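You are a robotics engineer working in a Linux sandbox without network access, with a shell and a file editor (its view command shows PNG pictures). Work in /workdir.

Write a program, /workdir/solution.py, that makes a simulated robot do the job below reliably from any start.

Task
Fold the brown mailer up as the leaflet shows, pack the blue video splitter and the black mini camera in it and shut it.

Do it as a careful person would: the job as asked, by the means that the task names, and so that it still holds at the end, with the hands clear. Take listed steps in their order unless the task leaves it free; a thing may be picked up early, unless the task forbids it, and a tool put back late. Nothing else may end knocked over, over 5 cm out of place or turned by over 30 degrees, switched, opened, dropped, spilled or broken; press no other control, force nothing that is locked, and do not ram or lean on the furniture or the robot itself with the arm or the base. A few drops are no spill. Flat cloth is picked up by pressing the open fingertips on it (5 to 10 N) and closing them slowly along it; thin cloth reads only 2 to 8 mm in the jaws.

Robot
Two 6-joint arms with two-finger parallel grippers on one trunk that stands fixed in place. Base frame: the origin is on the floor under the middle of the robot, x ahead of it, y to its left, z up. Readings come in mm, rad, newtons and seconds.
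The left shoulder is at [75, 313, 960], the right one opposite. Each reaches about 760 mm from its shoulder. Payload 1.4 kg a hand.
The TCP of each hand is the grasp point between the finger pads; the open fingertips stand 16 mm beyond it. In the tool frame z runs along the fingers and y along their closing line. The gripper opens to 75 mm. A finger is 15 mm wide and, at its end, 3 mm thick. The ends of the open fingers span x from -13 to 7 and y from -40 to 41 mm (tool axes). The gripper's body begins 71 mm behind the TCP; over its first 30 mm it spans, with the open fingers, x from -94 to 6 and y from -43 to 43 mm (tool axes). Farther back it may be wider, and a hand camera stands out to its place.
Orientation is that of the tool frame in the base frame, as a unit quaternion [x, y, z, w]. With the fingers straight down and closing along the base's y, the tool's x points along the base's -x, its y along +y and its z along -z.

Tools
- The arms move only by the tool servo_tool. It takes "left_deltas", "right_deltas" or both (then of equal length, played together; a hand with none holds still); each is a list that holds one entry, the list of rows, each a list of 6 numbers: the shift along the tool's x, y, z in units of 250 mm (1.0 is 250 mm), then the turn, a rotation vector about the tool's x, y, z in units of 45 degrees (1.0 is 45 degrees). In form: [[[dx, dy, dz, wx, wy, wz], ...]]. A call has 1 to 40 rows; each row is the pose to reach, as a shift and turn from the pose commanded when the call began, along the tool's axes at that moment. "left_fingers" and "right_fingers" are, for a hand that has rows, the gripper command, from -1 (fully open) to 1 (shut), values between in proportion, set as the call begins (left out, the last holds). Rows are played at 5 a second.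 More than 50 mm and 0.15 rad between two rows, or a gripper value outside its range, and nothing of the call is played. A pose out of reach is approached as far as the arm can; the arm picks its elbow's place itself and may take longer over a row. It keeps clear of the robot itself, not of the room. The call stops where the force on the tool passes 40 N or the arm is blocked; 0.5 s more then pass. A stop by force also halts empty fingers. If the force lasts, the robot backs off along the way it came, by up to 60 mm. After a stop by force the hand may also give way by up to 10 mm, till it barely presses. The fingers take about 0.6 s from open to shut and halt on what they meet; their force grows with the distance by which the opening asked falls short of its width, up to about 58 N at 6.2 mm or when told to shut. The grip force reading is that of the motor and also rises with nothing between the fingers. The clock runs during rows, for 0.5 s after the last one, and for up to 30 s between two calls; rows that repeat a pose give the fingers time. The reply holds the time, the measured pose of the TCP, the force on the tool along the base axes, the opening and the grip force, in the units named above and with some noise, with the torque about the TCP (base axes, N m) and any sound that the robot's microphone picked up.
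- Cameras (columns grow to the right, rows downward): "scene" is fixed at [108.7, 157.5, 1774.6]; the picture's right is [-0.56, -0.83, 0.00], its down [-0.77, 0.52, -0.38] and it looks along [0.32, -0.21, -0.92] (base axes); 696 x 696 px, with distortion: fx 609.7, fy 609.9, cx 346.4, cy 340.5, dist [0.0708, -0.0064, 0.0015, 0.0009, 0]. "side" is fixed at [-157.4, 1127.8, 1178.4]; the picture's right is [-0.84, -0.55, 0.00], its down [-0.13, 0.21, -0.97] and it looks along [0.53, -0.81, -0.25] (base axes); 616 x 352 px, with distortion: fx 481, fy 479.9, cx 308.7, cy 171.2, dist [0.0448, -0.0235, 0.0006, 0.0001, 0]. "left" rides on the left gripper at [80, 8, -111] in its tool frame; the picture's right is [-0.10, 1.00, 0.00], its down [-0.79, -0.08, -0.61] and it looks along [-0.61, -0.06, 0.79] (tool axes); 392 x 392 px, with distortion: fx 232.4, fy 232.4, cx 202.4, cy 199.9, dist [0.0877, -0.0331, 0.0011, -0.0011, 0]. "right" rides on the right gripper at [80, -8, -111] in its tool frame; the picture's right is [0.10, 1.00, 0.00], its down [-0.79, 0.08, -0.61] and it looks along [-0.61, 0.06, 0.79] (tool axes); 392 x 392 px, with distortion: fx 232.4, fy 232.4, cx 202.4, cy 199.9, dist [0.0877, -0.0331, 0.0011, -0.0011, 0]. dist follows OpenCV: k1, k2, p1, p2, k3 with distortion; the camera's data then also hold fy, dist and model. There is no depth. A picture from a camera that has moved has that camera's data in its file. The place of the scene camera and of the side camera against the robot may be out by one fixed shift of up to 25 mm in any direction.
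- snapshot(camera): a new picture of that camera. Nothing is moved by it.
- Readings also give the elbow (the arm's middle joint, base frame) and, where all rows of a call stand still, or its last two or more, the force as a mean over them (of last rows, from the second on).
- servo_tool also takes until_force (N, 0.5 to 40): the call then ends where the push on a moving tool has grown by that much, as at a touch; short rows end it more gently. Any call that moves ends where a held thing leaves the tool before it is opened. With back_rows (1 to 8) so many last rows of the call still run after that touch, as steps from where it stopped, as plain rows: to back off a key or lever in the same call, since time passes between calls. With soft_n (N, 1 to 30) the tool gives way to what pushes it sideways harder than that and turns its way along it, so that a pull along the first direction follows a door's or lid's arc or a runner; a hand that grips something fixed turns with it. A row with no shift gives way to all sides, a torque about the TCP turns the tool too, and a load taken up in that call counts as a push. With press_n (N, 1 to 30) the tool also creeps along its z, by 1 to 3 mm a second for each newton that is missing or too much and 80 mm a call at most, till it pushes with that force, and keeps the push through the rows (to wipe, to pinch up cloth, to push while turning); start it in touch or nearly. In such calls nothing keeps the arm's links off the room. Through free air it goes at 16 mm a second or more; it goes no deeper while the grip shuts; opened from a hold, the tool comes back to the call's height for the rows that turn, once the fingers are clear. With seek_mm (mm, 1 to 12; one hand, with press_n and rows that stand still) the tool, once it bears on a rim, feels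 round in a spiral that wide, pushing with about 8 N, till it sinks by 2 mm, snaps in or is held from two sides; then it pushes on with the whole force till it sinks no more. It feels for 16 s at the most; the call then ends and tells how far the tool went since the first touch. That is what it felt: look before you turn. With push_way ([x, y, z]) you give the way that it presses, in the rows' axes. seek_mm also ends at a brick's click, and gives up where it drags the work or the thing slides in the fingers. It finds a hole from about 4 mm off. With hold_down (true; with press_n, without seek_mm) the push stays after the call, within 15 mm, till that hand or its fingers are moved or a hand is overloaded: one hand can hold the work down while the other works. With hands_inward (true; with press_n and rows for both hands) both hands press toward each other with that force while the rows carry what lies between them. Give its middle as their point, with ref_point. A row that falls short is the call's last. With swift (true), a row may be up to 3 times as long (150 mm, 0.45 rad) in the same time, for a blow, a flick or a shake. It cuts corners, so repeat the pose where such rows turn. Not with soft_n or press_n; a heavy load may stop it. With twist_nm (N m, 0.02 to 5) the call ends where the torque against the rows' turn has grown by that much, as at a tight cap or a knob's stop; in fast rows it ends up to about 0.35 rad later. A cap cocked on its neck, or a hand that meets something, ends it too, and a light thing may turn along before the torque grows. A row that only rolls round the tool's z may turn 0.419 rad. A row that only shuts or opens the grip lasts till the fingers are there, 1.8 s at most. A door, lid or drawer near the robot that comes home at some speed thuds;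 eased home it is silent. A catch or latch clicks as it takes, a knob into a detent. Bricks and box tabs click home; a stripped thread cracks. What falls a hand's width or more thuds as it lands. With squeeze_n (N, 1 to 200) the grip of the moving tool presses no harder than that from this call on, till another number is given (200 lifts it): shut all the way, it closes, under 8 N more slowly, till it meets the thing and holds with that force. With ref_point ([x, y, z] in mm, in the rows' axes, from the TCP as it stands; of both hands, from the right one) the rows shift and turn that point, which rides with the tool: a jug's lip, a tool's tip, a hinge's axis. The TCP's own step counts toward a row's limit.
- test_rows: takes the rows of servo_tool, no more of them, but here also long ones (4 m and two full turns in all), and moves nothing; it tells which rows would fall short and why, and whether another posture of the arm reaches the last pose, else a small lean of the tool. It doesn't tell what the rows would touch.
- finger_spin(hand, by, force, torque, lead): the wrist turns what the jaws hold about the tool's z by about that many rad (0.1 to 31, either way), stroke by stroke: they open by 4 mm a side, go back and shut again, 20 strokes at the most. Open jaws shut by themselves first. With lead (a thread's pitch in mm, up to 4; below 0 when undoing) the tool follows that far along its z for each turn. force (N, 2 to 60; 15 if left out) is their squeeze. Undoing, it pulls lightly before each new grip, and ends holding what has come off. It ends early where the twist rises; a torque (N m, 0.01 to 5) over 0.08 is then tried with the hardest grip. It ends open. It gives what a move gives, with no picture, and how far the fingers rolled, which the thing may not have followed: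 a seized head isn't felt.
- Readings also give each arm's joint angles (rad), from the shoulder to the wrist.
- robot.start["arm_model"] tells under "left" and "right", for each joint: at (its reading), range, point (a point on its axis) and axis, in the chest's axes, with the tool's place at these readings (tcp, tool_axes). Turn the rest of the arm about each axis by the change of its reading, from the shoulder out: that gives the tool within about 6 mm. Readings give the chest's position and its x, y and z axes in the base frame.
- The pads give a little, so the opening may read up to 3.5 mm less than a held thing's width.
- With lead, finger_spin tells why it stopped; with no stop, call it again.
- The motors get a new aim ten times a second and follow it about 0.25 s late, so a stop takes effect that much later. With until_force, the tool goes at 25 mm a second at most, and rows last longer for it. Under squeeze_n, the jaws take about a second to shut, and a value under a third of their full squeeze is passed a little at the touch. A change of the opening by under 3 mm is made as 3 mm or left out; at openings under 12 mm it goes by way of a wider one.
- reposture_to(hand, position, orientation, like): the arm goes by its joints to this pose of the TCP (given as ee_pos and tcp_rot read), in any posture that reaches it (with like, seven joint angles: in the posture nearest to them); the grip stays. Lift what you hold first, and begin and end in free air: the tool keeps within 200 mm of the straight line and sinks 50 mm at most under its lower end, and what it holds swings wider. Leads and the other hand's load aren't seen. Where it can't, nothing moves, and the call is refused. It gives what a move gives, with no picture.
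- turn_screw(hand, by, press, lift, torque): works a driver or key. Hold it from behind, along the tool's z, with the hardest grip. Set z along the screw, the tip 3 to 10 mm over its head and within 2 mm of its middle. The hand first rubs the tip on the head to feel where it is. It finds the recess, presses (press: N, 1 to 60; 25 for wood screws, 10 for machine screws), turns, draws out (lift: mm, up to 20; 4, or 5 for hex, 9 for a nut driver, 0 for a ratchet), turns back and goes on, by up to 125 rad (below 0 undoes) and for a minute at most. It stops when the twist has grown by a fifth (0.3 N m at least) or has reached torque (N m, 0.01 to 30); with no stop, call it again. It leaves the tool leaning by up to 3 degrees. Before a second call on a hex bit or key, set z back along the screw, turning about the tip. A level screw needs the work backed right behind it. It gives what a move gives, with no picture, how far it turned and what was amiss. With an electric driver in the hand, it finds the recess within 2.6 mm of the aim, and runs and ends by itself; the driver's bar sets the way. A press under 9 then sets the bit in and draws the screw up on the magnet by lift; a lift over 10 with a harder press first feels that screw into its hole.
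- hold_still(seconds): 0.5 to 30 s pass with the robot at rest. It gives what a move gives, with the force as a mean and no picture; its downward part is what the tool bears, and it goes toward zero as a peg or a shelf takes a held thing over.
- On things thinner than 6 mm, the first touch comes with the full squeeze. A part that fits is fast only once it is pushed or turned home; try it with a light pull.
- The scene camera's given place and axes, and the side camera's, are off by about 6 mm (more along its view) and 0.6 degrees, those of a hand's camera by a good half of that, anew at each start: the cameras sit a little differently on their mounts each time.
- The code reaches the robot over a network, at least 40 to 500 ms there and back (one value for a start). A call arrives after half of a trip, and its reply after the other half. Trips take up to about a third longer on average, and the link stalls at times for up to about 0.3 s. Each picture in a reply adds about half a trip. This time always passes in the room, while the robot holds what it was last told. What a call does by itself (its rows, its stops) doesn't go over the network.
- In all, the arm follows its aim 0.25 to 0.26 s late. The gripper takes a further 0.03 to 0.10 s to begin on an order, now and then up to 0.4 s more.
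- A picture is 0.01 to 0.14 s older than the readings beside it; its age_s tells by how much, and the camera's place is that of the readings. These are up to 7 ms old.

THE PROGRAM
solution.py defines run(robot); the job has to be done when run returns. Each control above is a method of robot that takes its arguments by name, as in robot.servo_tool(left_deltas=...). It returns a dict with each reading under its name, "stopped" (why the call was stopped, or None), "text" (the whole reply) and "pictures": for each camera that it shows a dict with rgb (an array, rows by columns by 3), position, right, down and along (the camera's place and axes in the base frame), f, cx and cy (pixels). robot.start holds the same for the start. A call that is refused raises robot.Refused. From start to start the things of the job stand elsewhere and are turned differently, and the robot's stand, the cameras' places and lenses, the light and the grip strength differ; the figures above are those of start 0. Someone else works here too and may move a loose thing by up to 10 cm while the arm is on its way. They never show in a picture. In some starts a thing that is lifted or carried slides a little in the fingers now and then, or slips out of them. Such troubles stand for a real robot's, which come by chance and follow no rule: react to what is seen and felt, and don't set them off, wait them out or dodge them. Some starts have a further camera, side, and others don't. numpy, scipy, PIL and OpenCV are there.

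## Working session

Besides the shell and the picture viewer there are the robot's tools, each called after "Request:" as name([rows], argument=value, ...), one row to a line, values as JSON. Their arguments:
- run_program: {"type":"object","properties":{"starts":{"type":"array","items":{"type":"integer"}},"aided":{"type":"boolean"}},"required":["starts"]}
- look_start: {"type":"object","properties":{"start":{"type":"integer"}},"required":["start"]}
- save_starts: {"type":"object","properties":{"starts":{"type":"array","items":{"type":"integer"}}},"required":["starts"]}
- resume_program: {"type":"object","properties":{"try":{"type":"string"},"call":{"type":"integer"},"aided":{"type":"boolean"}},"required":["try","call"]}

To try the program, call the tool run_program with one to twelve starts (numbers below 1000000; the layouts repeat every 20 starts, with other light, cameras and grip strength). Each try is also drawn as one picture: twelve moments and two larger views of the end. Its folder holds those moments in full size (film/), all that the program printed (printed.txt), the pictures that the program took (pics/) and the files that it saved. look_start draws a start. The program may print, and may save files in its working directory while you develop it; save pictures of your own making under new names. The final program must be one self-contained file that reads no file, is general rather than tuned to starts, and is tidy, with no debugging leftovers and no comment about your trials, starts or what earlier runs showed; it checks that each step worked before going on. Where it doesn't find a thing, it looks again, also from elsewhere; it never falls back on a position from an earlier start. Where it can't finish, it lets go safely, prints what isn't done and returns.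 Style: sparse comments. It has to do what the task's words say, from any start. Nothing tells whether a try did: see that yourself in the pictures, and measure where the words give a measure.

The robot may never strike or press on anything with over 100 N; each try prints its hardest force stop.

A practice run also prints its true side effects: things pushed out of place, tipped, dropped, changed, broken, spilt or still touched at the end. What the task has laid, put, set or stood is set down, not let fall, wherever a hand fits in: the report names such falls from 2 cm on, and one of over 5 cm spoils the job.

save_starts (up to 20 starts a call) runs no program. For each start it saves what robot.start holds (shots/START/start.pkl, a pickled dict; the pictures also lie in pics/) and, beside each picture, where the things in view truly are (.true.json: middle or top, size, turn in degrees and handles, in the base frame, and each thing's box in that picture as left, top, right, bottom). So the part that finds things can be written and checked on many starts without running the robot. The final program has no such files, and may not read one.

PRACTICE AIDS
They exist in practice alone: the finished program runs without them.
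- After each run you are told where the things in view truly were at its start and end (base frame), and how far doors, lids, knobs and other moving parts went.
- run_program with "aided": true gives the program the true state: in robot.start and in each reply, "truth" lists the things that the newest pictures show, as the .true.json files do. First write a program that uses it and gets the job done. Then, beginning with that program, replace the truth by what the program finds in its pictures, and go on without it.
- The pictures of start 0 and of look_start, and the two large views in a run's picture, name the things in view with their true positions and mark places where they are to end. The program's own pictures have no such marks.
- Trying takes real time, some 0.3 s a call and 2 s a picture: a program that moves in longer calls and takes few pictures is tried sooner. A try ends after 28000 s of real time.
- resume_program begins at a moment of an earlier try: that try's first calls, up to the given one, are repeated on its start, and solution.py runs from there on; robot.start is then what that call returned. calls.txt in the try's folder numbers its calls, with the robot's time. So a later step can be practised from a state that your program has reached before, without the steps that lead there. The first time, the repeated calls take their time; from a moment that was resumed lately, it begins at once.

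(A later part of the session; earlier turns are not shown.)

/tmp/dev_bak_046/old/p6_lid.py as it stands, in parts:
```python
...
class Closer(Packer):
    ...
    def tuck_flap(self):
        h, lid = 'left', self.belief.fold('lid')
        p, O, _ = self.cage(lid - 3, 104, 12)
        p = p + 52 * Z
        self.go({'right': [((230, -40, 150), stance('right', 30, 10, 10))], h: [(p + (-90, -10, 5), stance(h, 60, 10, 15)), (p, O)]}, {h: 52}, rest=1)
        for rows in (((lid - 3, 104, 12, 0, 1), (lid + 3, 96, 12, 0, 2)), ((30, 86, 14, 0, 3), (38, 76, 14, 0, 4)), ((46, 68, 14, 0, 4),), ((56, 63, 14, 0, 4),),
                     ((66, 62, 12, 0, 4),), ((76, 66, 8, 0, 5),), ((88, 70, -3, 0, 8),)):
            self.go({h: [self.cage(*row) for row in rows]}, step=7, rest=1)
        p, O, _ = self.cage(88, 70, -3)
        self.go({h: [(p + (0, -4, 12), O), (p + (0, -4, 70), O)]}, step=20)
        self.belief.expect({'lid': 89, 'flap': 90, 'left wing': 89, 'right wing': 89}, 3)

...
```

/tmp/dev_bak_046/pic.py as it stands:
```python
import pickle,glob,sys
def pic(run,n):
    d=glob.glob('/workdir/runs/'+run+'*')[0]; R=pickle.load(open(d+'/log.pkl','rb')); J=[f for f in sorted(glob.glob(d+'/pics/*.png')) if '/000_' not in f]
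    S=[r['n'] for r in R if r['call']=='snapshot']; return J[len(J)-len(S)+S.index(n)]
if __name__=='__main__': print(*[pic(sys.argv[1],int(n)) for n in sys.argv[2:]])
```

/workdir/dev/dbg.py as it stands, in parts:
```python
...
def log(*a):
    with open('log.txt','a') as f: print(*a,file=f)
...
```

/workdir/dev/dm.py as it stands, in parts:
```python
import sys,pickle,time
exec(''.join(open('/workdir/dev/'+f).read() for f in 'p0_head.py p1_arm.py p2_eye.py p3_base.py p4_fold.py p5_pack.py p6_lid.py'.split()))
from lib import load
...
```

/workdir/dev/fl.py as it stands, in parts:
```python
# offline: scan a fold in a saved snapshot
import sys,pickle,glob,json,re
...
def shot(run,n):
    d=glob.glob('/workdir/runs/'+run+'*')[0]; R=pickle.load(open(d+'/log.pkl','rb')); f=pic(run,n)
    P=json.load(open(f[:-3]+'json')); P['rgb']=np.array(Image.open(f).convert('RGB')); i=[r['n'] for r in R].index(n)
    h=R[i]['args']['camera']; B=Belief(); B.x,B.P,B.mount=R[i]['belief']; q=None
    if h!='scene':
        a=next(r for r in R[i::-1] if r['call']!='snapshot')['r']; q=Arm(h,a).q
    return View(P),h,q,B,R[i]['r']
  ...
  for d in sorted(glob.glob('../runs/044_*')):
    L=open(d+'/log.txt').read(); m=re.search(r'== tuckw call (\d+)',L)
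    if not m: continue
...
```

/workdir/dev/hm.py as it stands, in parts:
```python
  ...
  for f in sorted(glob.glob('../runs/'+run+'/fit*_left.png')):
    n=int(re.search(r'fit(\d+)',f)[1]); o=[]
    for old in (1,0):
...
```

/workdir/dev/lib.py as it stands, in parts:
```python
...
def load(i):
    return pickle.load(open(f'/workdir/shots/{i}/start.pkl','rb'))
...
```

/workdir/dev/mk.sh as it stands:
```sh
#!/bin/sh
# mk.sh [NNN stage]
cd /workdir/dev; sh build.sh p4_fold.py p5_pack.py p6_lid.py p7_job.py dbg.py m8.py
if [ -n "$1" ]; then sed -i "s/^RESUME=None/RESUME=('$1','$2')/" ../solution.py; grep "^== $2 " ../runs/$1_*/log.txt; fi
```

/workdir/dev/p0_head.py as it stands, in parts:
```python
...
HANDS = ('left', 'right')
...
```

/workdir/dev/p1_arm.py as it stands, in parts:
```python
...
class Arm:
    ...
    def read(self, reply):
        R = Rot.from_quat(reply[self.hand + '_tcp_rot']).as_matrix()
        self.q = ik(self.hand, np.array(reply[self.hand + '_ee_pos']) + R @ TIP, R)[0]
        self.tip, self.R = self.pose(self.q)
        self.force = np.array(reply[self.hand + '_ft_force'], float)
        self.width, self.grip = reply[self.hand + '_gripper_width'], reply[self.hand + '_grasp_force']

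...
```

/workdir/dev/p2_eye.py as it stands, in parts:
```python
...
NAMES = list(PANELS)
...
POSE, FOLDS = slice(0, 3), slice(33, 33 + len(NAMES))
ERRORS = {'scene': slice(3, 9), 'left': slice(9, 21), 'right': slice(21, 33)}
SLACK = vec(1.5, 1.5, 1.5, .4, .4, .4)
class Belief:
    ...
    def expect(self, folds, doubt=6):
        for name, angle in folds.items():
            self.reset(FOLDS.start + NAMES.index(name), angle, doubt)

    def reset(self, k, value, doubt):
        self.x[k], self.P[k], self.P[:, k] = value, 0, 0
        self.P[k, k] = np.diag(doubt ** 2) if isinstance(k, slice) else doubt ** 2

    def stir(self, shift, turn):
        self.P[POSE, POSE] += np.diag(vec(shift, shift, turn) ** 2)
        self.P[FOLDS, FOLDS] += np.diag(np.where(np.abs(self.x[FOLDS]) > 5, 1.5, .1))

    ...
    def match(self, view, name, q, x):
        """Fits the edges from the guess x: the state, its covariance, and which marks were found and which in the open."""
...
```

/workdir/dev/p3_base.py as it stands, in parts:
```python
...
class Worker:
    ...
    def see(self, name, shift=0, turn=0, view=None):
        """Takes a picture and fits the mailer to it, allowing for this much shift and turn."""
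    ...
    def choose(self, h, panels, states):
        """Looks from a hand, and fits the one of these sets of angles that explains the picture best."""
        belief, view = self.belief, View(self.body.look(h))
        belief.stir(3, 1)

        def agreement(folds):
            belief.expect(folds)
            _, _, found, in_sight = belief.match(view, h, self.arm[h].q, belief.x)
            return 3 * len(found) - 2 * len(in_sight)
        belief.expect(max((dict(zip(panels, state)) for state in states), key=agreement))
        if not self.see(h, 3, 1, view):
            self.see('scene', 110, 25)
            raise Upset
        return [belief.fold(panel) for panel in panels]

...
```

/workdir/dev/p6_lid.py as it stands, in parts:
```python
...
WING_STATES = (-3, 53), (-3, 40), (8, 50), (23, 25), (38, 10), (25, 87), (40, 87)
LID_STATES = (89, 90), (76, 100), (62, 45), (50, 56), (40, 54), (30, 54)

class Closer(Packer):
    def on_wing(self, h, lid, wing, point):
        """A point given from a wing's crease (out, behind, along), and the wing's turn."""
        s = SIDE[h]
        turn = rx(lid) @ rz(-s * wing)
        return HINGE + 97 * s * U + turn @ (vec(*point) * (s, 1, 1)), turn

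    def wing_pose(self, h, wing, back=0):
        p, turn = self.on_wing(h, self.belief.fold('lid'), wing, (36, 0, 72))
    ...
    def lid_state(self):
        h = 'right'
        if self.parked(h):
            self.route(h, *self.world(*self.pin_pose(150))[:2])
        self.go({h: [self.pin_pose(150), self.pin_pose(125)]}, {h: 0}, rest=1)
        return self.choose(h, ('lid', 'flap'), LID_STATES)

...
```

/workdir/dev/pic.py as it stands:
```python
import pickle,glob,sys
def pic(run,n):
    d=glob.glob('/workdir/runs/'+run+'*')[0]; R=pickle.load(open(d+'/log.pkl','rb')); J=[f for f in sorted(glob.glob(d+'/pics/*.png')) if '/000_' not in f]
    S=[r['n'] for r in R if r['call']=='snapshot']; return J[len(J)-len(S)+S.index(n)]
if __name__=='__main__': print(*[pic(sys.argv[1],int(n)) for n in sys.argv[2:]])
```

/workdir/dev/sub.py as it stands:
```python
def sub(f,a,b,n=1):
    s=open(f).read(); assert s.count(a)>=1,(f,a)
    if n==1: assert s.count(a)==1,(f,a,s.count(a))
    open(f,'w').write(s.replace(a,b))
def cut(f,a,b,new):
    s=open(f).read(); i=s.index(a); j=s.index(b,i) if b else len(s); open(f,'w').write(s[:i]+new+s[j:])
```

```bash
cd /workdir/dev && cat > ch3.py <<'EOF'
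from fl import *
exec(open('p6_lid.py').read().split('class Closer')[0])
from multiprocessing import Pool
def job(a):
    run,n,panels,true=a; out=[]
    for mode in (0,1,2):
        v,h,q,B,r=shot(run,n); B.x=B.x.copy(); B.P=B.P.copy()
        if mode: B.reset(slice(ERRORS[h].stop-6,ERRORS[h].stop),0,SLACK)
        if mode and panels[1]=='flap': B.expect({k+' wing':88 for k in HANDS},1)
        B.stir(3,1); sc=[]
        for st in (LID_STATES if panels[1]=='flap' else WING_STATES):
            B.expect(dict(zip(panels,st)),6 if mode<2 else 4); x,_,f,s=B.match(v,h,q,B.x); sc.append((3*len(f)-2*len(s),*[x[FOLDS][NAMES.index(p)] for p in panels]))
        sc.sort(reverse=True); b=sc[0]; bad=abs(b[1]-true[0])>8 or abs(b[2]-true[1])>16
        riv=next((c for c in sc if abs(c[1]-true[0])>8 or abs(c[2]-true[1])>16),(0,)); ok=next((c for c in sc if not(abs(c[1]-true[0])>8 or abs(c[2]-true[1])>16)),(-999,))
        out.append((ok[0]-riv[0],b[1],b[2]))
    return run,n,panels[1],true,out
A=[]
for d in sorted(glob.glob('../runs/05[012]_*')):
    R=pickle.load(open(d+'/log.pkl','rb')); L=open(d+'/log.txt').read().split('\n'); fits=sorted(int(re.search(r'fit(\d+)',f)[1]) for f in glob.glob(d+'/fit*.png'))
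    last=0; seen=0
    for l in L:
        m=re.search(r'#(\d+)',l)
        if m: last=int(m[1]); seen=0
        m=re.match(r"  CHOSE (\w+) \('lid', '(.*)'\) \S+ true (\S+)",l)
        if m:
            n=next(r['n'] for r in R if r['n']>last and r['call']=='snapshot' and r['args']['camera']==m[1])
            A.append((d[8:],n,('lid',m[2]),eval(m[3].replace('nan','0'))))
A.append(('051_start362',382,('lid','right wing'),(40,88)))
with Pool(8) as p:
    res=p.map(job,A)
for r in res:
    if min(o[0] for o in r[4])<40: print(*r[:4],' | '.join('%d (%.0f,%.0f)'%o for o in r[4]))
M=np.array([[o[0] for o in r[4]] for r in res]); print(len(M),(M<0).sum(0),(M<40).sum(0),np.median(M,0))
EOF
nproc; time python3 ch3.py
```

```text
2
050_start348 321 left wing (41, 88) 36 (42,89) | 27 (42,89) | 46 (42,88)
050_start360 334 left wing (41, 88) 60 (42,87) | 38 (43,87) | 41 (42,87)
050_start361 323 left wing (40, 88) 18 (41,86) | 29 (41,86) | 36 (41,86)
050_start376 343 left wing (41, 88) 21 (39,84) | 17 (39,84) | -57 (37,19)
82 [0 0 1] [3 4 2] [155. 161. 151.]
real	5m1.602s
user	9m49.625s
sys	0m1.343s
```

```bash
cd /workdir/dev && cat > ch4.py <<'EOF'
from fl import *
exec(open('p6_lid.py').read().split('class Closer')[0])
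for run,n,panels in (('050_start351',373,('lid','flap')),('051_start362',382,('lid','right wing'))):
    for mode in (0,1):
        v,h,q,B,r=shot(run,n); B.x=B.x.copy(); B.P=B.P.copy()
        if mode: B.reset(slice(ERRORS[h].stop-6,ERRORS[h].stop),0,SLACK)
        if mode and panels[1]=='flap': B.expect({k+' wing':88 for k in HANDS},1)
        B.stir(3,1); sc=[]
        for st in (LID_STATES if panels[1]=='flap' else WING_STATES):
            B.expect(dict(zip(panels,st))); x,_,f,s=B.match(v,h,q,B.x); sc.append('%s:%d/%d=%d(%.0f,%.0f)'%(st,len(f),len(s),3*len(f)-2*len(s),*[x[FOLDS][NAMES.index(p)] for p in panels]))
        print(run,mode,*sc)
EOF
python3 ch4.py; grep -n "see right BAD" -B3 ../runs/051_start362/log.txt | cut -c1-100; python3 pic.py 051_start362 382;  python3 pic.py 050_start351 373
```

```text
050_start351 0 (89, 90):359/391=295(92,81) (76, 100):391/429=315(87,91) (62, 45):185/265=25(67,44) (50, 56):153/230=-1(53,57) (40, 54):184/262=28(48,28) (30, 54):249/364=19(27,52)
050_start351 1 (89, 90):349/356=335(93,91) (76, 100):249/339=69(69,90) (62, 45):221/291=81(68,45) (50, 56):177/223=85(51,57) (40, 54):212/265=106(45,31) (30, 54):266/379=40(28,51)
051_start362 0 (-3, 53):138/417=-420(-3,53) (-3, 40):150/475=-500(-3,39) (8, 50):135/481=-557(7,50) (23, 25):260/310=160(39,24) (38, 10):243/286=157(39,20) (25, 87):331/371=251(38,88) (40, 87):322/360=246(39,87)
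051_start362 1 (-3, 53):153/433=-407(-3,53) (-3, 40):153/479=-499(-3,39) (8, 50):135/475=-545(8,48) (23, 25):255/294=177(39,23) (38, 10):243/285=159(39,20) (25, 87):184/337=-122(29,82) (40, 87):321/361=241(39,87)
118-watch:1 #378 760s L -150,0,214 e0,0,-1 F1,-3,-1 w68/0 | R 150,-0,214 e-0,-0,-1 F1,-3,-0 w68/0 l=
119-  see left OK 352 396 pose 391.0,89.5,-88.4 moved 1.8,-1.6,-0.1 f=90 b=91 l=40 f=51 lfe=84 lbe=9
120-  CHOSE left ('lid', 'left wing') 40,86 true 40,88
121:  see right BAD 166 318 pose 391.0,89.5,-88.4 moved 0.0,0.0,0.0 f=90 b=91 l=25 f=51 lfe=84 lbe=9
/workdir/runs/051_start362/pics/432_right.png
/workdir/runs/050_start351/pics/418_right.png
```

```bash
cd /workdir/dev && cat > /tmp/e.py <<'EOF'
import sys; sys.path.insert(0,'/workdir/dev')
from sub import *
cut('p3_base.py','        def agreement(folds):','        if not self.see(h, 3, 1, view):','''        def fitted(state):
            belief.expect(dict(zip(panels, state)))
            x, _, found, in_sight = belief.match(view, h, self.arm[h].q, belief.x)
            return 3 * len(found) - 2 * len(in_sight), [x[FOLDS][NAMES.index(panel)] for panel in panels]
        belief.expect(dict(zip(panels, max(map(fitted, states))[1])), 4)
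''')
sub('p6_lid.py','''        return self.choose(h, ('lid', 'flap'), LID_STATES)''','''        self.belief.expect({side + ' wing': 88 for side in HANDS}, 1)
        return self.choose(h, ('lid', 'flap'), LID_STATES)''')
EOF
python3 /tmp/e.py; sh mk.sh; python3 dry.py 3 | tail -2; cat tweak.py
```

```text
The mailer is packed and shut.
start 3 time 532 calls 242
```

Request:
run_program(starts=[403,404,405,406,414,415,417,418,419,421,422,427], aided=true)

```text
start 403: the program ran to its end; ended at 628 s after 374 calls; force stops 0; side effects: none; picture: runs/053_start403/film.png
truly, at the start (base frame, mm): brown mailer middle [355.0, 16.0, 741.0], turned -100.0 degrees; blue video splitter middle [595.0, -207.0, 750.0], turned -154.0 degrees; brown mailer inside top [359.0, 15.0, 743.0], turned -100.0 degrees; black mini camera middle [574.0, 293.0, 751.0], turned -54.0 degrees; folded work shorts middle [408.0, 528.0, 764.0], turned -89.0 degrees; folded work shorts middle [402.0, 519.0, 748.0], turned -91.0 degrees; brown mailer right inner wall middle [317.0, -197.0, 741.0], turned to 0.0 degrees (shut 90.0, open 0.0); top tool cabinet drawer middle [551.0, -650.0, 872.0], slid to 0.0 (shut 0.0, open 375.0); brown mailer left inner wall middle [394.0, 229.0, 741.0], turned to 0.0 degrees (shut 90.0, open 0.0); brown mailer right wall top middle [323.0, -161.0, 741.0], turned to 0.0 degrees (shut 90.0, open 0.0); second tool cabinet drawer middle [551.0, -650.0, 779.0], slid to 0.0 (shut 0.0, open 375.0); brown mailer left wall top middle [387.0, 193.0, 741.0], turned to 0.0 degrees (shut 90.0, open 0.0); brown mailer right outer wall middle [330.0, -124.0, 741.0], turned to -0.0 degrees (shut 90.0, open 0.0); brown mailer left front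 ear middle [289.0, 161.0, 741.0], turned to -0.0 degrees (shut 90.0, open 0.0); brown mailer right back ear middle [422.0, -130.0, 741.0], turned to 0.0 degrees (shut 90.0, open 0.0); brown mailer right front ear middle [242.0, -97.0, 741.0], turned to -0.0 degrees (shut 90.0, open 0.0)
truly, at the end (base frame, mm): brown mailer middle [389.0, 61.0, 741.0], turned -84.0 degrees; blue video splitter middle [410.0, 38.0, 753.0], turned -82.0 degrees; brown mailer inside top [393.0, 62.0, 743.0], turned -84.0 degrees; black mini camera middle [400.0, 121.0, 754.0], turned -85.0 degrees; folded work shorts middle [408.0, 528.0, 764.0], turned -89.0 degrees; folded work shorts middle [402.0, 519.0, 748.0], turned -91.0 degrees; top tool cabinet drawer middle [551.0, -650.0, 872.0], slid to 0.0 (shut 0.0, open 375.0); brown mailer left wall top middle [378.0, 166.0, 810.0], turned to 85.4 degrees (shut 90.0, open 0.0); brown mailer left front ear middle [345.0, 162.0, 774.0], turned to 89.5 degrees (shut 90.0, open 0.0); brown mailer left outer wall middle [378.0, 169.0, 776.0], turned to 89.6 degrees (shut 90.0, open 0.0); brown mailer left inner wall middle [378.0, 162.0, 777.0], turned to 94.0 degrees (shut 90.0, open 0.0); brown mailer left lid wing middle [380.0, 158.0, 782.0], turned to 89.1 degrees (shut 90.0, open 0.0); second tool cabinet drawer middle [551.0, -650.0, 779.0], slid to 0.0 (shut 0.0, open 375.0); brown mailer left back ear middle [410.0, 169.0, 774.0], turned to 89.5 degrees (shut 90.0, open 0.0)
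truly, parts that move: brown mailer right inner wall turns from 90 (shut) to 0 (open) degrees: 0 at the start, 0 to 109.9 on the way, 87.3 at the end; top tool cabinet drawer slides from 0 (shut) to 375 (open) mm: 0 at the start, 0 to 0 on the way, 0 at the end; brown mailer left inner wall turns from 90 (shut) to 0 (open) degrees: 0 at the start, 0 to 111.1 on the way, 94 at the end; brown mailer right wall top turns from 90 (shut) to 0 (open) degrees: 0 at the start, 0 to 97.8 on the way, 93.1 at the end; second tool cabinet drawer slides from 0 (shut) to 375 (open) mm: 0 at the start, 0 to 0 on the way, 0 at the end; brown mailer left wall top turns from 90 (shut) to 0 (open) degrees: 0 at the start, 0 to 97.6 on the way, 85.4 at the end; brown mailer right outer wall turns from 90 (shut) to 0 (open) degrees: -0 at the start, -0.1 to 90.4 on the way, 89.6 at the end; brown mailer left front ear turns from 90 (shut) to 0 (open) degrees: -0 at the start, -77.9 to 172 on the way, 89.5 at the end
The mailer is packed and shut.

start 404: the program ran to its end; ended at 827 s after 440 calls; force stops 0; side effects: none; picture: runs/053_start404/film.png
truly, at the start (base frame, mm): brown mailer middle [441.0, 12.0, 741.0], turned -61.0 degrees; blue video splitter middle [674.0, -166.0, 750.0], turned 27.0 degrees; brown mailer inside top [444.0, 14.0, 743.0], turned -61.0 degrees; black mini camera middle [668.0, 292.0, 751.0], turned 23.0 degrees; brown mailer left inner wall middle [334.0, 200.0, 741.0], turned to 0.0 degrees (shut 90.0, open 0.0); brown mailer left wall top middle [352.0, 168.0, 741.0], turned to 0.0 degrees (shut 90.0, open 0.0); brown mailer left outer wall middle [371.0, 136.0, 741.0], turned to -0.0 degrees (shut 90.0, open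 0.0); brown mailer left back ear middle [456.0, 171.0, 741.0], turned to 0.0 degrees (shut 90.0, open 0.0); brown mailer left front ear middle [296.0, 81.0, 741.0], turned to -0.0 degrees (shut 90.0, open 0.0); brown mailer left lid wing middle [541.0, 209.0, 741.0], turned to 0.0 degrees (shut 90.0, open 0.0); brown mailer back wall middle [522.0, 57.0, 741.0], turned to -0.0 degrees (shut 90.0, open 0.0); brown mailer front wall middle [360.0, -34.0, 741.0], turned to 0.0 degrees (shut 90.0, open 0.0); brown mailer lid middle [601.0, 102.0, 741.0], turned to -0.0 degrees (shut 90.0, open 0.0); top tool cabinet drawer middle [601.0, -650.0, 872.0], slid to 0.0 (shut 0.0, open 375.0); folded work shorts middle [458.0, 528.0, 764.0], turned -89.0 degrees; brown mailer tuck flap middle [678.0, 145.0, 741.0], turned to -0.0 degrees (shut 90.0, open 0.0)
truly, at the end (base frame, mm): brown mailer middle [370.0, 70.0, 741.0], turned -90.0 degrees; blue video splitter middle [391.0, 49.0, 753.0], turned 92.0 degrees; brown mailer inside top [374.0, 70.0, 743.0], turned -90.0 degrees; black mini camera middle [386.0, 131.0, 754.0], turned -91.0 degrees; folded work shorts middle [458.0, 528.0, 764.0], turned -89.0 degrees; folded work shorts middle [452.0, 519.0, 748.0], turned -91.0 degrees; brown mailer left wall top middle [370.0, 175.0, 810.0], turned to 81.1 degrees (shut 90.0, open 0.0); brown mailer left front ear middle [337.0, 175.0, 774.0], turned to 89.5 degrees (shut 90.0, open 0.0); brown mailer left outer wall middle [370.0, 179.0, 776.0], turned to 89.7 degrees (shut 90.0, open 0.0); brown mailer left inner wall middle [370.0, 171.0, 777.0], turned to 98.2 degrees (shut 90.0, open 0.0); brown mailer left lid wing middle [371.0, 167.0, 782.0], turned to 89.1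 degrees (shut 90.0, open 0.0); brown mailer left back ear middle [402.0, 175.0, 774.0], turned to 89.5 degrees (shut 90.0, open 0.0)
truly, parts that move: brown mailer left inner wall turns from 90 (shut) to 0 (open) degrees: 0 at the start, 0 to 107.2 on the way, 98.2 at the end; brown mailer left wall top turns from 90 (shut) to 0 (open) degrees: 0 at the start, 0 to 97.9 on the way, 81.1 at the end; brown mailer left outer wall turns from 90 (shut) to 0 (open) degrees: -0 at the start, -0 to 90.4 on the way, 89.7 at the end; brown mailer left back ear turns from 90 (shut) to 0 (open) degrees: 0 at the start, 0 to 172 on the way, 89.5 at the end; brown mailer left front ear turns from 90 (shut) to 0 (open) degrees: -0 at the start, -77.8 to 172 on the way, 89.5 at the end; brown mailer left lid wing turns from 90 (shut) to 0 (open) degrees: 0 at the start, -2.3 to 106.5 on the way, 89.1 at the end; brown mailer back wall turns from 90 (shut) to 0 (open) degrees: -0 at the start, -0.1 to 92.3 on the way, 91 at the end; brown mailer front wall turns from 90 (shut) to 0 (open) degrees: 0 at the start, 0 to 161.1 on the way, 89.4 at the end
The mailer is packed and shut.

start 405: the program ran to its end; ended at 711 s after 379 calls; force stops 1, the hardest at 40 N; side effects: none; picture: runs/053_start405/film.png
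truly, at the start (base frame, mm): brown mailer middle [359.0, 89.0, 741.0], turned -111.0 degrees; blue video splitter middle [594.0, -208.0, 750.0], turned 28.0 degrees; brown mailer inside top [363.0, 88.0, 743.0], turned -111.0 degrees; black mini camera middle [640.0, 243.0, 751.0], turned 33.0 degrees; folded work shorts middle [408.0, 528.0, 764.0], turned -89.0 degrees; folded work shorts middle [402.0, 519.0, 748.0], turned -91.0 degrees; brown mailer left inner wall middle [437.0, 291.0, 741.0], turned to 0.0 degrees (shut 90.0, open 0.0); top tool cabinet drawer middle [551.0, -650.0, 872.0], slid to 0.0 (shut 0.0, open 375.0); brown mailer left front ear middle [321.0, 245.0, 741.0], turned to -0.0 degrees (shut 90.0, open 0.0); brown mailer left wall top middle [424.0, 257.0, 741.0], turned to 0.0 degrees (shut 90.0, open 0.0); brown mailer left outer wall middle [410.0, 222.0, 741.0], turned to -0.0 degrees (shut 90.0, open 0.0); second tool cabinet drawer middle [551.0, -650.0, 779.0], slid to 0.0 (shut 0.0, open 375.0); brown mailer right inner wall middle [282.0, -113.0, 741.0], turned to 0.0 degrees (shut 90.0, open 0.0); brown mailer right wall top middle [295.0, -79.0, 741.0], turned to 0.0 degrees (shut 90.0, open 0.0)
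truly, at the end (base frame, mm): brown mailer middle [389.0, 67.0, 741.0], turned -89.0 degrees; blue video splitter middle [409.0, 46.0, 753.0], turned 94.0 degrees; brown mailer inside top [393.0, 67.0, 743.0], turned -89.0 degrees; black mini camera middle [404.0, 128.0, 754.0], turned -89.0 degrees; folded work shorts middle [408.0, 528.0, 764.0], turned -89.0 degrees; folded work shorts middle [402.0, 519.0, 748.0], turned -91.0 degrees; top tool cabinet drawer middle [551.0, -650.0, 872.0], slid to 0.0 (shut 0.0, open 375.0); brown mailer left wall top middle [387.0, 173.0, 810.0], turned to 88.4 degrees (shut 90.0, open 0.0); brown mailer left front ear middle [354.0, 172.0, 774.0], turned to 89.5 degrees (shut 90.0, open 0.0); brown mailer left outer wall middle [387.0, 176.0, 776.0], turned to 89.6 degrees (shut 90.0, open 0.0); brown mailer left inner wall middle [387.0, 169.0, 776.0], turned to 91.0 degrees (shut 90.0, open 0.0); brown mailer left lid wing middle [389.0, 165.0, 782.0], turned to 89.1 degrees (shut 90.0, open 0.0); brown mailer left back ear middle [419.0, 173.0, 774.0], turned to 89.5 degrees (shut 90.0, open 0.0); second tool cabinet drawer middle [551.0, -650.0, 779.0], slid to 0.0 (shut 0.0, open 375.0)
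truly, parts that move: brown mailer left inner wall turns from 90 (shut) to 0 (open) degrees: 0 at the start, 0 to 102.3 on the way, 91 at the end; top tool cabinet drawer slides from 0 (shut) to 375 (open) mm: 0 at the start, 0 to 0 on the way, 0 at the end; brown mailer left front ear turns from 90 (shut) to 0 (open) degrees: -0 at the start, -77.1 to 172 on the way, 89.5 at the end; brown mailer left wall top turns from 90 (shut) to 0 (open) degrees: 0 at the start, 0 to 96.6 on the way, 88.4 at the end; brown mailer left outer wall turns from 90 (shut) to 0 (open) degrees: -0 at the start, -0 to 90.4 on the way, 89.6 at the end; second tool cabinet drawer slides from 0 (shut) to 375 (open) mm: 0 at the start, 0 to 0 on the way, 0 at the end; brown mailer right inner wall turns from 90 (shut) to 0 (open) degrees: 0 at the start, 0 to 110.5 on the way, 96.2 at the end; brown mailer right wall top turns from 90 (shut) to 0 (open) degrees: 0 at the start, 0 to 97.8 on the way, 83.2 at the end
The mailer is packed and shut.

start 406: the program ran to its end; ended at 788 s after 383 calls; force stops 0; side effects: none; picture: runs/053_start406/film.png
truly, at the start (base frame, mm): brown mailer middle [325.0, 32.0, 741.0], turned -86.0 degrees; blue video splitter middle [463.0, -241.0, 750.0], turned 16.0 degrees; brown mailer inside top [329.0, 32.0, 743.0], turned -86.0 degrees; black mini camera middle [497.0, 252.0, 751.0], turned -82.0 degrees; folded work shorts middle [358.0, 478.0, 764.0], turned -89.0 degrees; folded work shorts middle [352.0, 470.0, 748.0], turned -91.0 degrees; brown mailer right inner wall middle [341.0, -184.0, 741.0], turned to 0.0 degrees (shut 90.0, open 0.0); top tool cabinet drawer middle [501.0, -700.0, 872.0], slid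 to 0.0 (shut 0.0, open 375.0); brown mailer left inner wall middle [309.0, 248.0, 741.0], turned to 0.0 degrees (shut 90.0, open 0.0); brown mailer right wall top middle [338.0, -148.0, 741.0], turned to 0.0 degrees (shut 90.0, open 0.0); second tool cabinet drawer middle [501.0, -700.0, 779.0], slid to 0.0 (shut 0.0, open 375.0); brown mailer left wall top middle [312.0, 211.0, 741.0], turned to 0.0 degrees (shut 90.0, open 0.0); brown mailer right outer wall middle [335.0, -110.0, 741.0], turned to -0.0 degrees (shut 90.0, open 0.0); brown mailer right front ear middle [243.0, -106.0, 741.0], turned to -0.0 degrees (shut 90.0, open 0.0); brown mailer left outer wall middle [315.0, 174.0, 741.0], turned to -0.0 degrees (shut 90.0, open 0.0); third tool cabinet drawer middle [501.0, -700.0, 685.0], slid to 0.0 (shut 0.0, open 375.0)
truly, at the end (base frame, mm): brown mailer middle [378.0, 34.0, 741.0], turned -94.0 degrees; blue video splitter middle [396.0, 6.0, 753.0], turned 88.0 degrees; brown mailer inside top [382.0, 34.0, 743.0], turned -94.0 degrees; black mini camera middle [399.0, 94.0, 754.0], turned 175.0 degrees; folded work shorts middle [358.0, 478.0, 764.0], turned -89.0 degrees; folded work shorts middle [352.0, 470.0, 748.0], turned -91.0 degrees; top tool cabinet drawer middle [501.0, -700.0, 872.0], slid to 0.0 (shut 0.0, open 375.0); brown mailer left wall top middle [386.0, 139.0, 810.0], turned to 88.2 degrees (shut 90.0, open 0.0); brown mailer left front ear middle [353.0, 141.0, 774.0], turned to 89.6 degrees (shut 90.0, open 0.0); second tool cabinet drawer middle [501.0, -700.0, 779.0], slid to 0.0 (shut 0.0, open 375.0); brown mailer left outer wall middle [386.0, 143.0, 776.0], turned to 89.6 degrees (shut 90.0, open 0.0); brown mailer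 left inner wall middle [386.0, 135.0, 776.0], turned to 91.2 degrees (shut 90.0, open 0.0); brown mailer left lid wing middle [386.0, 131.0, 782.0], turned to 89.1 degrees (shut 90.0, open 0.0)
truly, parts that move: brown mailer right inner wall turns from 90 (shut) to 0 (open) degrees: 0 at the start, 0 to 110.3 on the way, 90.4 at the end; top tool cabinet drawer slides from 0 (shut) to 375 (open) mm: 0 at the start, 0 to 0 on the way, 0 at the end; brown mailer left inner wall turns from 90 (shut) to 0 (open) degrees: 0 at the start, 0 to 110.7 on the way, 91.2 at the end; brown mailer right wall top turns from 90 (shut) to 0 (open) degrees: 0 at the start, 0 to 98 on the way, 89 at the end; second tool cabinet drawer slides from 0 (shut) to 375 (open) mm: 0 at the start, 0 to 0 on the way, 0 at the end; brown mailer left wall top turns from 90 (shut) to 0 (open) degrees: 0 at the start, 0 to 98 on the way, 88.2 at the end; brown mailer right outer wall turns from 90 (shut) to 0 (open) degrees: -0 at the start, -0.1 to 90.4 on the way, 89.6 at the end; brown mailer right front ear turns from 90 (shut) to 0 (open) degrees: -0 at the start, -77.5 to 172 on the way, 89.9 at the end
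The mailer is packed and shut.

start 414: the program ran to its end; ended at 773 s after 389 calls; force stops 0; side effects: none; picture: runs/053_start414/film.png
truly, at the start (base frame, mm): brown mailer middle [342.0, 9.0, 741.0], turned -75.0 degrees; blue video splitter middle [620.0, -124.0, 750.0], turned 54.0 degrees; brown mailer inside top [345.0, 10.0, 743.0], turned -75.0 degrees; black mini camera middle [486.0, 288.0, 751.0], turned 45.0 degrees; folded work shorts middle [408.0, 578.0, 764.0], turned -89.0 degrees; folded work shorts middle [402.0, 570.0, 748.0], turned -91.0 degrees; top tool cabinet drawer middle [551.0, -600.0, 872.0], slid to 0.0 (shut 0.0, open 375.0); second tool cabinet drawer middle [551.0, -600.0, 779.0], slid to 0.0 (shut 0.0, open 375.0); third tool cabinet drawer middle [551.0, -600.0, 685.0], slid to 0.0 (shut 0.0, open 375.0); brown mailer right inner wall middle [397.0, -200.0, 741.0], turned to 0.0 degrees (shut 90.0, open 0.0); brown mailer left inner wall middle [286.0, 219.0, 741.0], turned to 0.0 degrees (shut 90.0, open 0.0); brown mailer right wall top middle [388.0, -164.0, 741.0], turned to 0.0 degrees (shut 90.0, open 0.0); brown mailer right front ear middle [287.0, -141.0, 741.0], turned to -0.0 degrees (shut 90.0, open 0.0); brown mailer left wall top middle [295.0, 183.0, 741.0], turned to 0.0 degrees (shut 90.0, open 0.0); fourth tool cabinet drawer middle [551.0, -600.0, 592.0], slid to 0.0 (shut 0.0, open 375.0); brown mailer right outer wall middle [378.0, -128.0, 741.0], turned to -0.0 degrees (shut 90.0, open 0.0)
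truly, at the end (base frame, mm): brown mailer middle [363.0, 103.0, 741.0], turned -91.0 degrees; brown mailer inside top [367.0, 103.0, 743.0], turned -91.0 degrees; black mini camera middle [378.0, 165.0, 754.0], turned -2.0 degrees; folded work shorts middle [408.0, 578.0, 764.0], turned -89.0 degrees; folded work shorts middle [402.0, 570.0, 748.0], turned -91.0 degrees; brown mailer left wall top middle [364.0, 208.0, 810.0], turned to 88.5 degrees (shut 90.0, open 0.0); brown mailer left front ear middle [331.0, 209.0, 774.0], turned to 89.5 degrees (shut 90.0, open 0.0); brown mailer left outer wall middle [364.0, 212.0, 776.0], turned to 89.6 degrees (shut 90.0, open 0.0); brown mailer left inner wall middle [364.0, 205.0, 776.0], turned to 90.9 degrees (shut 90.0, open 0.0); brown mailer left lid wing middle [365.0, 201.0, 782.0], turned to 89.1 degrees (shut 90.0, open 0.0); brown mailer left back ear middle [396.0, 208.0, 774.0], turned to 89.5 degrees (shut 90.0, open 0.0); top tool cabinet drawer middle [551.0, -600.0, 872.0], slid to 0.0 (shut 0.0, open 375.0); second tool cabinet drawer middle [551.0, -600.0, 779.0], slid to 0.0 (shut 0.0, open 375.0); brown mailer front wall middle [303.0, 104.0, 775.0], turned to 89.3 degrees (shut 90.0, open 0.0); brown mailer tuck flap middle [306.0, 104.0, 774.0], turned to 88.4 degrees (shut 90.0, open 0.0); brown mailer lid middle [363.0, 103.0, 807.0], turned to 91.2 degrees (shut 90.0, open 0.0)
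truly, parts that move: top tool cabinet drawer slides from 0 (shut) to 375 (open) mm: 0 at the start, 0 to 0 on the way, 0 at the end; second tool cabinet drawer slides from 0 (shut) to 375 (open) mm: 0 at the start, 0 to 0 on the way, 0 at the end; third tool cabinet drawer slides from 0 (shut) to 375 (open) mm: 0 at the start, 0 to 0 on the way, 0 at the end; brown mailer right inner wall turns from 90 (shut) to 0 (open) degrees: 0 at the start, 0 to 108.5 on the way, 98.5 at the end; brown mailer left inner wall turns from 90 (shut) to 0 (open) degrees: 0 at the start, 0 to 106.5 on the way, 90.9 at the end; brown mailer right wall top turns from 90 (shut) to 0 (open) degrees: 0 at the start, 0 to 97.9 on the way, 81.7 at the end; brown mailer right front ear turns from 90 (shut) to 0 (open) degrees: -0 at the start, -77.6 to 172 on the way, 89.9 at the end; brown mailer left wall top turns from 90 (shut) to 0 (open) degrees: 0 at the start, -0.1 to 97.9 on the way, 88.5 at the end
The mailer is packed and shut.

start 415: the program ran to its end; ended at 687 s after 383 calls; force stops 0; side effects: none; picture: runs/053_start415/film.png
truly, at the start (base frame, mm): brown mailer middle [331.0, 102.0, 741.0], turned -71.0 degrees; blue video splitter middle [534.0, -201.0, 750.0], turned -43.0 degrees; brown mailer inside top [335.0, 104.0, 743.0], turned -71.0 degrees; black mini camera middle [622.0, 301.0, 751.0], turned -115.0 degrees; brown mailer left outer wall middle [284.0, 237.0, 741.0], turned to -0.0 degrees (shut 90.0, open 0.0); brown mailer left wall top middle [272.0, 272.0, 741.0], turned to 0.0 degrees (shut 90.0, open 0.0); brown mailer left back ear middle [375.0, 256.0, 741.0], turned to 0.0 degrees (shut 90.0, open 0.0); brown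 mailer left inner wall middle [260.0, 307.0, 741.0], turned to 0.0 degrees (shut 90.0, open 0.0); brown mailer left front ear middle [201.0, 196.0, 741.0], turned to -0.0 degrees (shut 90.0, open 0.0); brown mailer left lid wing middle [465.0, 278.0, 741.0], turned to 0.0 degrees (shut 90.0, open 0.0); brown mailer back wall middle [419.0, 133.0, 741.0], turned to -0.0 degrees (shut 90.0, open 0.0); brown mailer front wall middle [243.0, 72.0, 741.0], turned to 0.0 degrees (shut 90.0, open 0.0); brown mailer lid middle [505.0, 163.0, 741.0], turned to -0.0 degrees (shut 90.0, open 0.0); top tool cabinet drawer middle [501.0, -650.0, 872.0], slid to 0.0 (shut 0.0, open 375.0); folded work shorts middle [358.0, 528.0, 764.0], turned -89.0 degrees; second tool cabinet drawer middle [501.0, -650.0, 779.0], slid to 0.0 (shut 0.0, open 375.0)
truly, at the end (base frame, mm): brown mailer middle [370.0, 62.0, 741.0], turned -92.0 degrees; blue video splitter middle [388.0, 33.0, 753.0], turned 87.0 degrees; brown mailer inside top [374.0, 62.0, 743.0], turned -92.0 degrees; black mini camera middle [387.0, 119.0, 754.0], turned 175.0 degrees; folded work shorts middle [358.0, 528.0, 764.0], turned -89.0 degrees; folded work shorts middle [352.0, 519.0, 748.0], turned -91.0 degrees; top tool cabinet drawer middle [501.0, -650.0, 872.0], slid to 0.0 (shut 0.0, open 375.0); brown mailer left wall top middle [373.0, 168.0, 810.0], turned to 80.0 degrees (shut 90.0, open 0.0); brown mailer left front ear middle [340.0, 168.0, 774.0], turned to 89.5 degrees (shut 90.0, open 0.0); brown mailer left outer wall middle [373.0, 171.0, 776.0], turned to 89.7 degrees (shut 90.0, open 0.0); brown mailer left inner wall middle [373.0, 164.0, 777.0], turned to 99.3 degrees (shut 90.0, open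 0.0); brown mailer left lid wing middle [374.0, 160.0, 782.0], turned to 89.1 degrees (shut 90.0, open 0.0); second tool cabinet drawer middle [501.0, -650.0, 779.0], slid to 0.0 (shut 0.0, open 375.0); brown mailer left back ear middle [405.0, 167.0, 774.0], turned to 89.5 degrees (shut 90.0, open 0.0)
truly, parts that move: brown mailer left outer wall turns from 90 (shut) to 0 (open) degrees: -0 at the start, -0.2 to 90.4 on the way, 89.7 at the end; brown mailer left wall top turns from 90 (shut) to 0 (open) degrees: 0 at the start, 0 to 97.8 on the way, 80 at the end; brown mailer left back ear turns from 90 (shut) to 0 (open) degrees: 0 at the start, 0 to 172 on the way, 89.5 at the end; brown mailer left inner wall turns from 90 (shut) to 0 (open) degrees: 0 at the start, 0 to 110.8 on the way, 99.3 at the end; brown mailer left front ear turns from 90 (shut) to 0 (open) degrees: -0 at the start, -76.4 to 172 on the way, 89.5 at the end; brown mailer left lid wing turns from 90 (shut) to 0 (open) degrees: 0 at the start, -0.5 to 102.4 on the way, 89.1 at the end; brown mailer back wall turns from 90 (shut) to 0 (open) degrees: -0 at the start, -0.1 to 91.1 on the way, 91.1 at the end; brown mailer front wall turns from 90 (shut) to 0 (open) degrees: 0 at the start, 0 to 160.7 on the way, 89.3 at the end
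The mailer is packed and shut.

start 417: the program ran to its end; ended at 743 s after 428 calls; force stops 0; side effects: none; picture: runs/053_start417/film.png
truly, at the start (base frame, mm): brown mailer middle [376.0, 7.0, 741.0], turned -82.0 degrees; blue video splitter middle [632.0, -157.0, 750.0], turned -105.0 degrees; brown mailer inside top [380.0, 7.0, 743.0], turned -82.0 degrees; black mini camera middle [455.0, 233.0, 751.0], turned 6.0 degrees; folded work shorts middle [408.0, 528.0, 764.0], turned -89.0 degrees; folded work shorts middle [402.0, 519.0, 748.0], turned -91.0 degrees; top tool cabinet drawer middle [551.0, -650.0, 872.0], slid to 0.0 (shut 0.0, open 375.0); brown mailer right inner wall middle [407.0, -208.0, 741.0], turned to 0.0 degrees (shut 90.0, open 0.0); brown mailer left inner wall middle [346.0, 221.0, 741.0], turned to 0.0 degrees (shut 90.0, open 0.0); second tool cabinet drawer middle [551.0, -650.0, 779.0], slid to 0.0 (shut 0.0, open 375.0); brown mailer right wall top middle [401.0, -171.0, 741.0], turned to 0.0 degrees (shut 90.0, open 0.0); brown mailer right front ear middle [304.0, -136.0, 741.0], turned to -0.0 degrees (shut 90.0, open 0.0); brown mailer left wall top middle [351.0, 185.0, 741.0], turned to 0.0 degrees (shut 90.0, open 0.0); brown mailer right outer wall middle [396.0, -134.0, 741.0], turned to -0.0 degrees (shut 90.0, open 0.0); brown mailer left outer wall middle [356.0, 148.0, 741.0], turned to -0.0 degrees (shut 90.0, open 0.0); brown mailer left front ear middle [267.0, 124.0, 741.0], turned to -0.0 degrees (shut 90.0, open 0.0)
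truly, at the end (base frame, mm): brown mailer middle [373.0, 61.0, 741.0], turned -89.0 degrees; blue video splitter middle [394.0, 36.0, 753.0], turned 92.0 degrees; brown mailer inside top [377.0, 61.0, 743.0], turned -89.0 degrees; black mini camera middle [388.0, 119.0, 754.0], turned 0.0 degrees; folded work shorts middle [408.0, 528.0, 764.0], turned -89.0 degrees; folded work shorts middle [402.0, 519.0, 748.0], turned -91.0 degrees; brown mailer left wall top middle [371.0, 166.0, 810.0], turned to 80.9 degrees (shut 90.0, open 0.0); brown mailer left front ear middle [338.0, 165.0, 774.0], turned to 89.5 degrees (shut 90.0, open 0.0); brown mailer left outer wall middle [371.0, 169.0, 776.0], turned to 89.7 degrees (shut 90.0, open 0.0); brown mailer left inner wall middle [371.0, 162.0, 777.0], turned to 98.5 degrees (shut 90.0, open 0.0); brown mailer left lid wing middle [372.0, 158.0, 782.0], turned to 89.1 degrees (shut 90.0, open 0.0); top tool cabinet drawer middle [551.0, -650.0, 872.0], slid to 0.0 (shut 0.0, open 375.0); brown mailer left back ear middle [403.0, 167.0, 774.0], turned to 89.5 degrees (shut 90.0, open 0.0)
truly, parts that move: top tool cabinet drawer slides from 0 (shut) to 375 (open) mm: 0 at the start, 0 to 0 on the way, 0 at the end; brown mailer right inner wall turns from 90 (shut) to 0 (open) degrees: 0 at the start, 0 to 110.4 on the way, 90.6 at the end; brown mailer left inner wall turns from 90 (shut) to 0 (open) degrees: 0 at the start, 0 to 110.6 on the way, 98.5 at the end; second tool cabinet drawer slides from 0 (shut) to 375 (open) mm: 0 at the start, 0 to 0 on the way, 0 at the end; brown mailer right wall top turns from 90 (shut) to 0 (open) degrees: 0 at the start, 0 to 98 on the way, 89.4 at the end; brown mailer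 right front ear turns from 90 (shut) to 0 (open) degrees: -0 at the start, -76.8 to 172 on the way, 89.8 at the end; brown mailer left wall top turns from 90 (shut) to 0 (open) degrees: 0 at the start, 0 to 97.9 on the way, 80.9 at the end; brown mailer right outer wall turns from 90 (shut) to 0 (open) degrees: -0 at the start, -0.1 to 90.4 on the way, 89.6 at the end
The mailer is packed and shut.

start 418: the program ran to its end; ended at 441 s after 224 calls; force stops 0; side effects: black mini camera was let fall 4 cm into its place; picture: runs/053_start418/film.png
truly, at the start (base frame, mm): brown mailer middle [365.0, 9.0, 741.0], turned -107.0 degrees; blue video splitter middle [589.0, -233.0, 750.0], turned -14.0 degrees; brown mailer inside top [369.0, 8.0, 743.0], turned -107.0 degrees; black mini camera middle [626.0, 153.0, 751.0], turned 52.0 degrees; folded work shorts middle [408.0, 478.0, 764.0], turned -89.0 degrees; folded work shorts middle [402.0, 469.0, 748.0], turned -91.0 degrees; brown mailer right inner wall middle [301.0, -198.0, 741.0], turned to 0.0 degrees (shut 90.0, open 0.0); brown mailer left inner wall middle [430.0, 216.0, 741.0], turned to 0.0 degrees (shut 90.0, open 0.0); brown mailer right wall top middle [312.0, -162.0, 741.0], turned to 0.0 degrees (shut 90.0, open 0.0); top tool cabinet drawer middle [551.0, -700.0, 872.0], slid to 0.0 (shut 0.0, open 375.0); brown mailer left wall top middle [419.0, 181.0, 741.0], turned to 0.0 degrees (shut 90.0, open 0.0); brown mailer left front ear middle [317.0, 162.0, 741.0], turned to -0.0 degrees (shut 90.0, open 0.0); brown mailer right outer wall middle [323.0, -127.0, 741.0], turned to -0.0 degrees (shut 90.0, open 0.0); brown mailer right back ear middle [414.0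, -143.0, 741.0], turned to 0.0 degrees (shut 90.0, open 0.0); second tool cabinet drawer middle [551.0, -700.0, 779.0], slid to 0.0 (shut 0.0, open 375.0); brown mailer left outer wall middle [408.0, 145.0, 741.0], turned to -0.0 degrees (shut 90.0, open 0.0)
truly, at the end (base frame, mm): brown mailer middle [412.0, 22.0, 741.0], turned -87.0 degrees; blue video splitter middle [589.0, -233.0, 750.0], turned -14.0 degrees; brown mailer inside top [416.0, 22.0, 743.0], turned -87.0 degrees; black mini camera middle [541.0, 242.0, 751.0], turned 49.0 degrees; folded work shorts middle [408.0, 478.0, 764.0], turned -89.0 degrees; folded work shorts middle [402.0, 469.0, 748.0], turned -91.0 degrees; brown mailer right inner wall middle [423.0, -193.0, 762.0], turned to 0.1 degrees (shut 90.0, open 0.0); top tool cabinet drawer middle [551.0, -700.0, 872.0], slid to 0.0 (shut 0.0, open 375.0); brown mailer left lid wing middle [467.0, 147.0, 867.0], turned to -0.9 degrees (shut 90.0, open 0.0); brown mailer right wall top middle [421.0, -157.0, 755.0], turned to 0.1 degrees (shut 90.0, open 0.0); brown mailer left wall top middle [407.0, 127.0, 810.0], turned to 79.5 degrees (shut 90.0, open 0.0); brown mailer left front ear middle [374.0, 125.0, 774.0], turned to 89.5 degrees (shut 90.0, open 0.0)
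truly, parts that move: brown mailer right inner wall turns from 90 (shut) to 0 (open) degrees: 0 at the start, 0 to 0.1 on the way, 0.1 at the end; brown mailer left inner wall turns from 90 (shut) to 0 (open) degrees: 0 at the start, 0 to 110.6 on the way, 99.8 at the end; brown mailer right wall top turns from 90 (shut) to 0 (open) degrees: 0 at the start, 0 to 0.1 on the way, 0.1 at the end; top tool cabinet drawer slides from 0 (shut) to 375 (open) mm: 0 at the start, 0 to 0 on the way, 0 at the end; brown mailer left wall top turns from 90 (shut) to 0 (open) degrees: 0 at the start, 0 to 98 on the way, 79.5 at the end; brown mailer left front ear turns from 90 (shut) to 0 (open) degrees: -0 at the start, -76.5 to 172 on the way, 89.5 at the end; brown mailer right outer wall turns from 90 (shut) to 0 (open) degrees: -0 at the start, -0 to 36.7 on the way, 10.8 at the end; brown mailer right back ear turns from 90 (shut) to 0 (open) degrees: 0 at the start, 0 to 172 on the way, 92.4 at the end
Stopped at: lock the left wall. Not done: lock the side walls, pack the video splitter, bring the mailer back from the left, pack the mini camera, bring the mailer back from the right, fold the wings, fold the flap, tuck the wings in, shut the lid

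start 419: the program ran to its end; ended at 634 s after 376 calls; force stops 0; side effects: none; picture: runs/053_start419/film.png
truly, at the start (base frame, mm): brown mailer middle [388.0, 49.0, 741.0], turned -106.0 degrees; blue video splitter middle [599.0, -200.0, 750.0], turned 143.0 degrees; brown mailer inside top [392.0, 48.0, 743.0], turned -106.0 degrees; black mini camera middle [556.0, 269.0, 751.0], turned 23.0 degrees; folded work shorts middle [408.0, 528.0, 764.0], turned -89.0 degrees; folded work shorts middle [402.0, 519.0, 748.0], turned -91.0 degrees; top tool cabinet drawer middle [551.0, -650.0, 872.0], slid to 0.0 (shut 0.0, open 375.0); second tool cabinet drawer middle [551.0, -650.0, 779.0], slid to 0.0 (shut 0.0, open 375.0); third tool cabinet drawer middle [551.0, -650.0, 685.0], slid to 0.0 (shut 0.0, open 375.0); brown mailer left inner wall middle [447.0, 258.0, 741.0], turned to 0.0 degrees (shut 90.0, open 0.0); brown mailer right inner wall middle [329.0, -159.0, 741.0], turned to 0.0 degrees (shut 90.0, open 0.0); brown mailer left front ear middle [336.0, 201.0, 741.0], turned to -0.0 degrees (shut 90.0, open 0.0); brown mailer left wall top middle [437.0, 222.0, 741.0], turned to 0.0 degrees (shut 90.0, open 0.0); brown mailer right wall top middle [339.0, -124.0, 741.0], turned to 0.0 degrees (shut 90.0, open 0.0); brown mailer left outer wall middle [427.0, 186.0, 741.0], turned to -0.0 degrees (shut 90.0, open 0.0); fourth tool cabinet drawer middle [551.0, -650.0, 592.0], slid to 0.0 (shut 0.0, open 375.0)
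truly, at the end (base frame, mm): brown mailer middle [383.0, 64.0, 741.0], turned -84.0 degrees; blue video splitter middle [402.0, 44.0, 753.0], turned -84.0 degrees; brown mailer inside top [387.0, 64.0, 743.0], turned -84.0 degrees; black mini camera middle [393.0, 125.0, 754.0], turned 5.0 degrees; folded work shorts middle [408.0, 528.0, 764.0], turned -89.0 degrees; folded work shorts middle [402.0, 519.0, 748.0], turned -91.0 degrees; brown mailer left wall top middle [373.0, 168.0, 810.0], turned to 88.8 degrees (shut 90.0, open 0.0); top tool cabinet drawer middle [551.0, -650.0, 872.0], slid to 0.0 (shut 0.0, open 375.0); brown mailer left front ear middle [340.0, 165.0, 774.0], turned to 89.5 degrees (shut 90.0, open 0.0); brown mailer left outer wall middle [372.0, 172.0, 776.0], turned to 89.6 degrees (shut 90.0, open 0.0); brown mailer left inner wall middle [373.0, 165.0, 776.0], turned to 90.6 degrees (shut 90.0, open 0.0); brown mailer left lid wing middle [375.0, 161.0, 782.0], turned to 89.1 degrees (shut 90.0, open 0.0); brown mailer left back ear middle [404.0, 171.0, 774.0], turned to 89.5 degrees (shut 90.0, open 0.0); second tool cabinet drawer middle [551.0, -650.0, 779.0], slid to 0.0 (shut 0.0, open 375.0)
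truly, parts that move: top tool cabinet drawer slides from 0 (shut) to 375 (open) mm: 0 at the start, 0 to 0 on the way, 0 at the end; second tool cabinet drawer slides from 0 (shut) to 375 (open) mm: 0 at the start, 0 to 0 on the way, 0 at the end; third tool cabinet drawer slides from 0 (shut) to 375 (open) mm: 0 at the start, 0 to 0 on the way, 0 at the end; brown mailer left inner wall turns from 90 (shut) to 0 (open) degrees: 0 at the start, 0 to 109.9 on the way, 90.6 at the end; brown mailer right inner wall turns from 90 (shut) to 0 (open) degrees: 0 at the start, 0 to 109 on the way, 90.8 at the end; brown mailer left front ear turns from 90 (shut) to 0 (open) degrees: -0 at the start, -77.5 to 172 on the way, 89.5 at the end; brown mailer left wall top turns from 90 (shut) to 0 (open) degrees: 0 at the start, 0 to 97.9 on the way, 88.8 at the end; brown mailer right wall top turns from 90 (shut) to 0 (open) degrees: 0 at the start, 0 to 97.9 on the way, 89.5 at the end
The mailer is packed and shut.

start 421: the program ran to its end; ended at 636 s after 384 calls; force stops 0; side effects: none; picture: runs/053_start421/film.png
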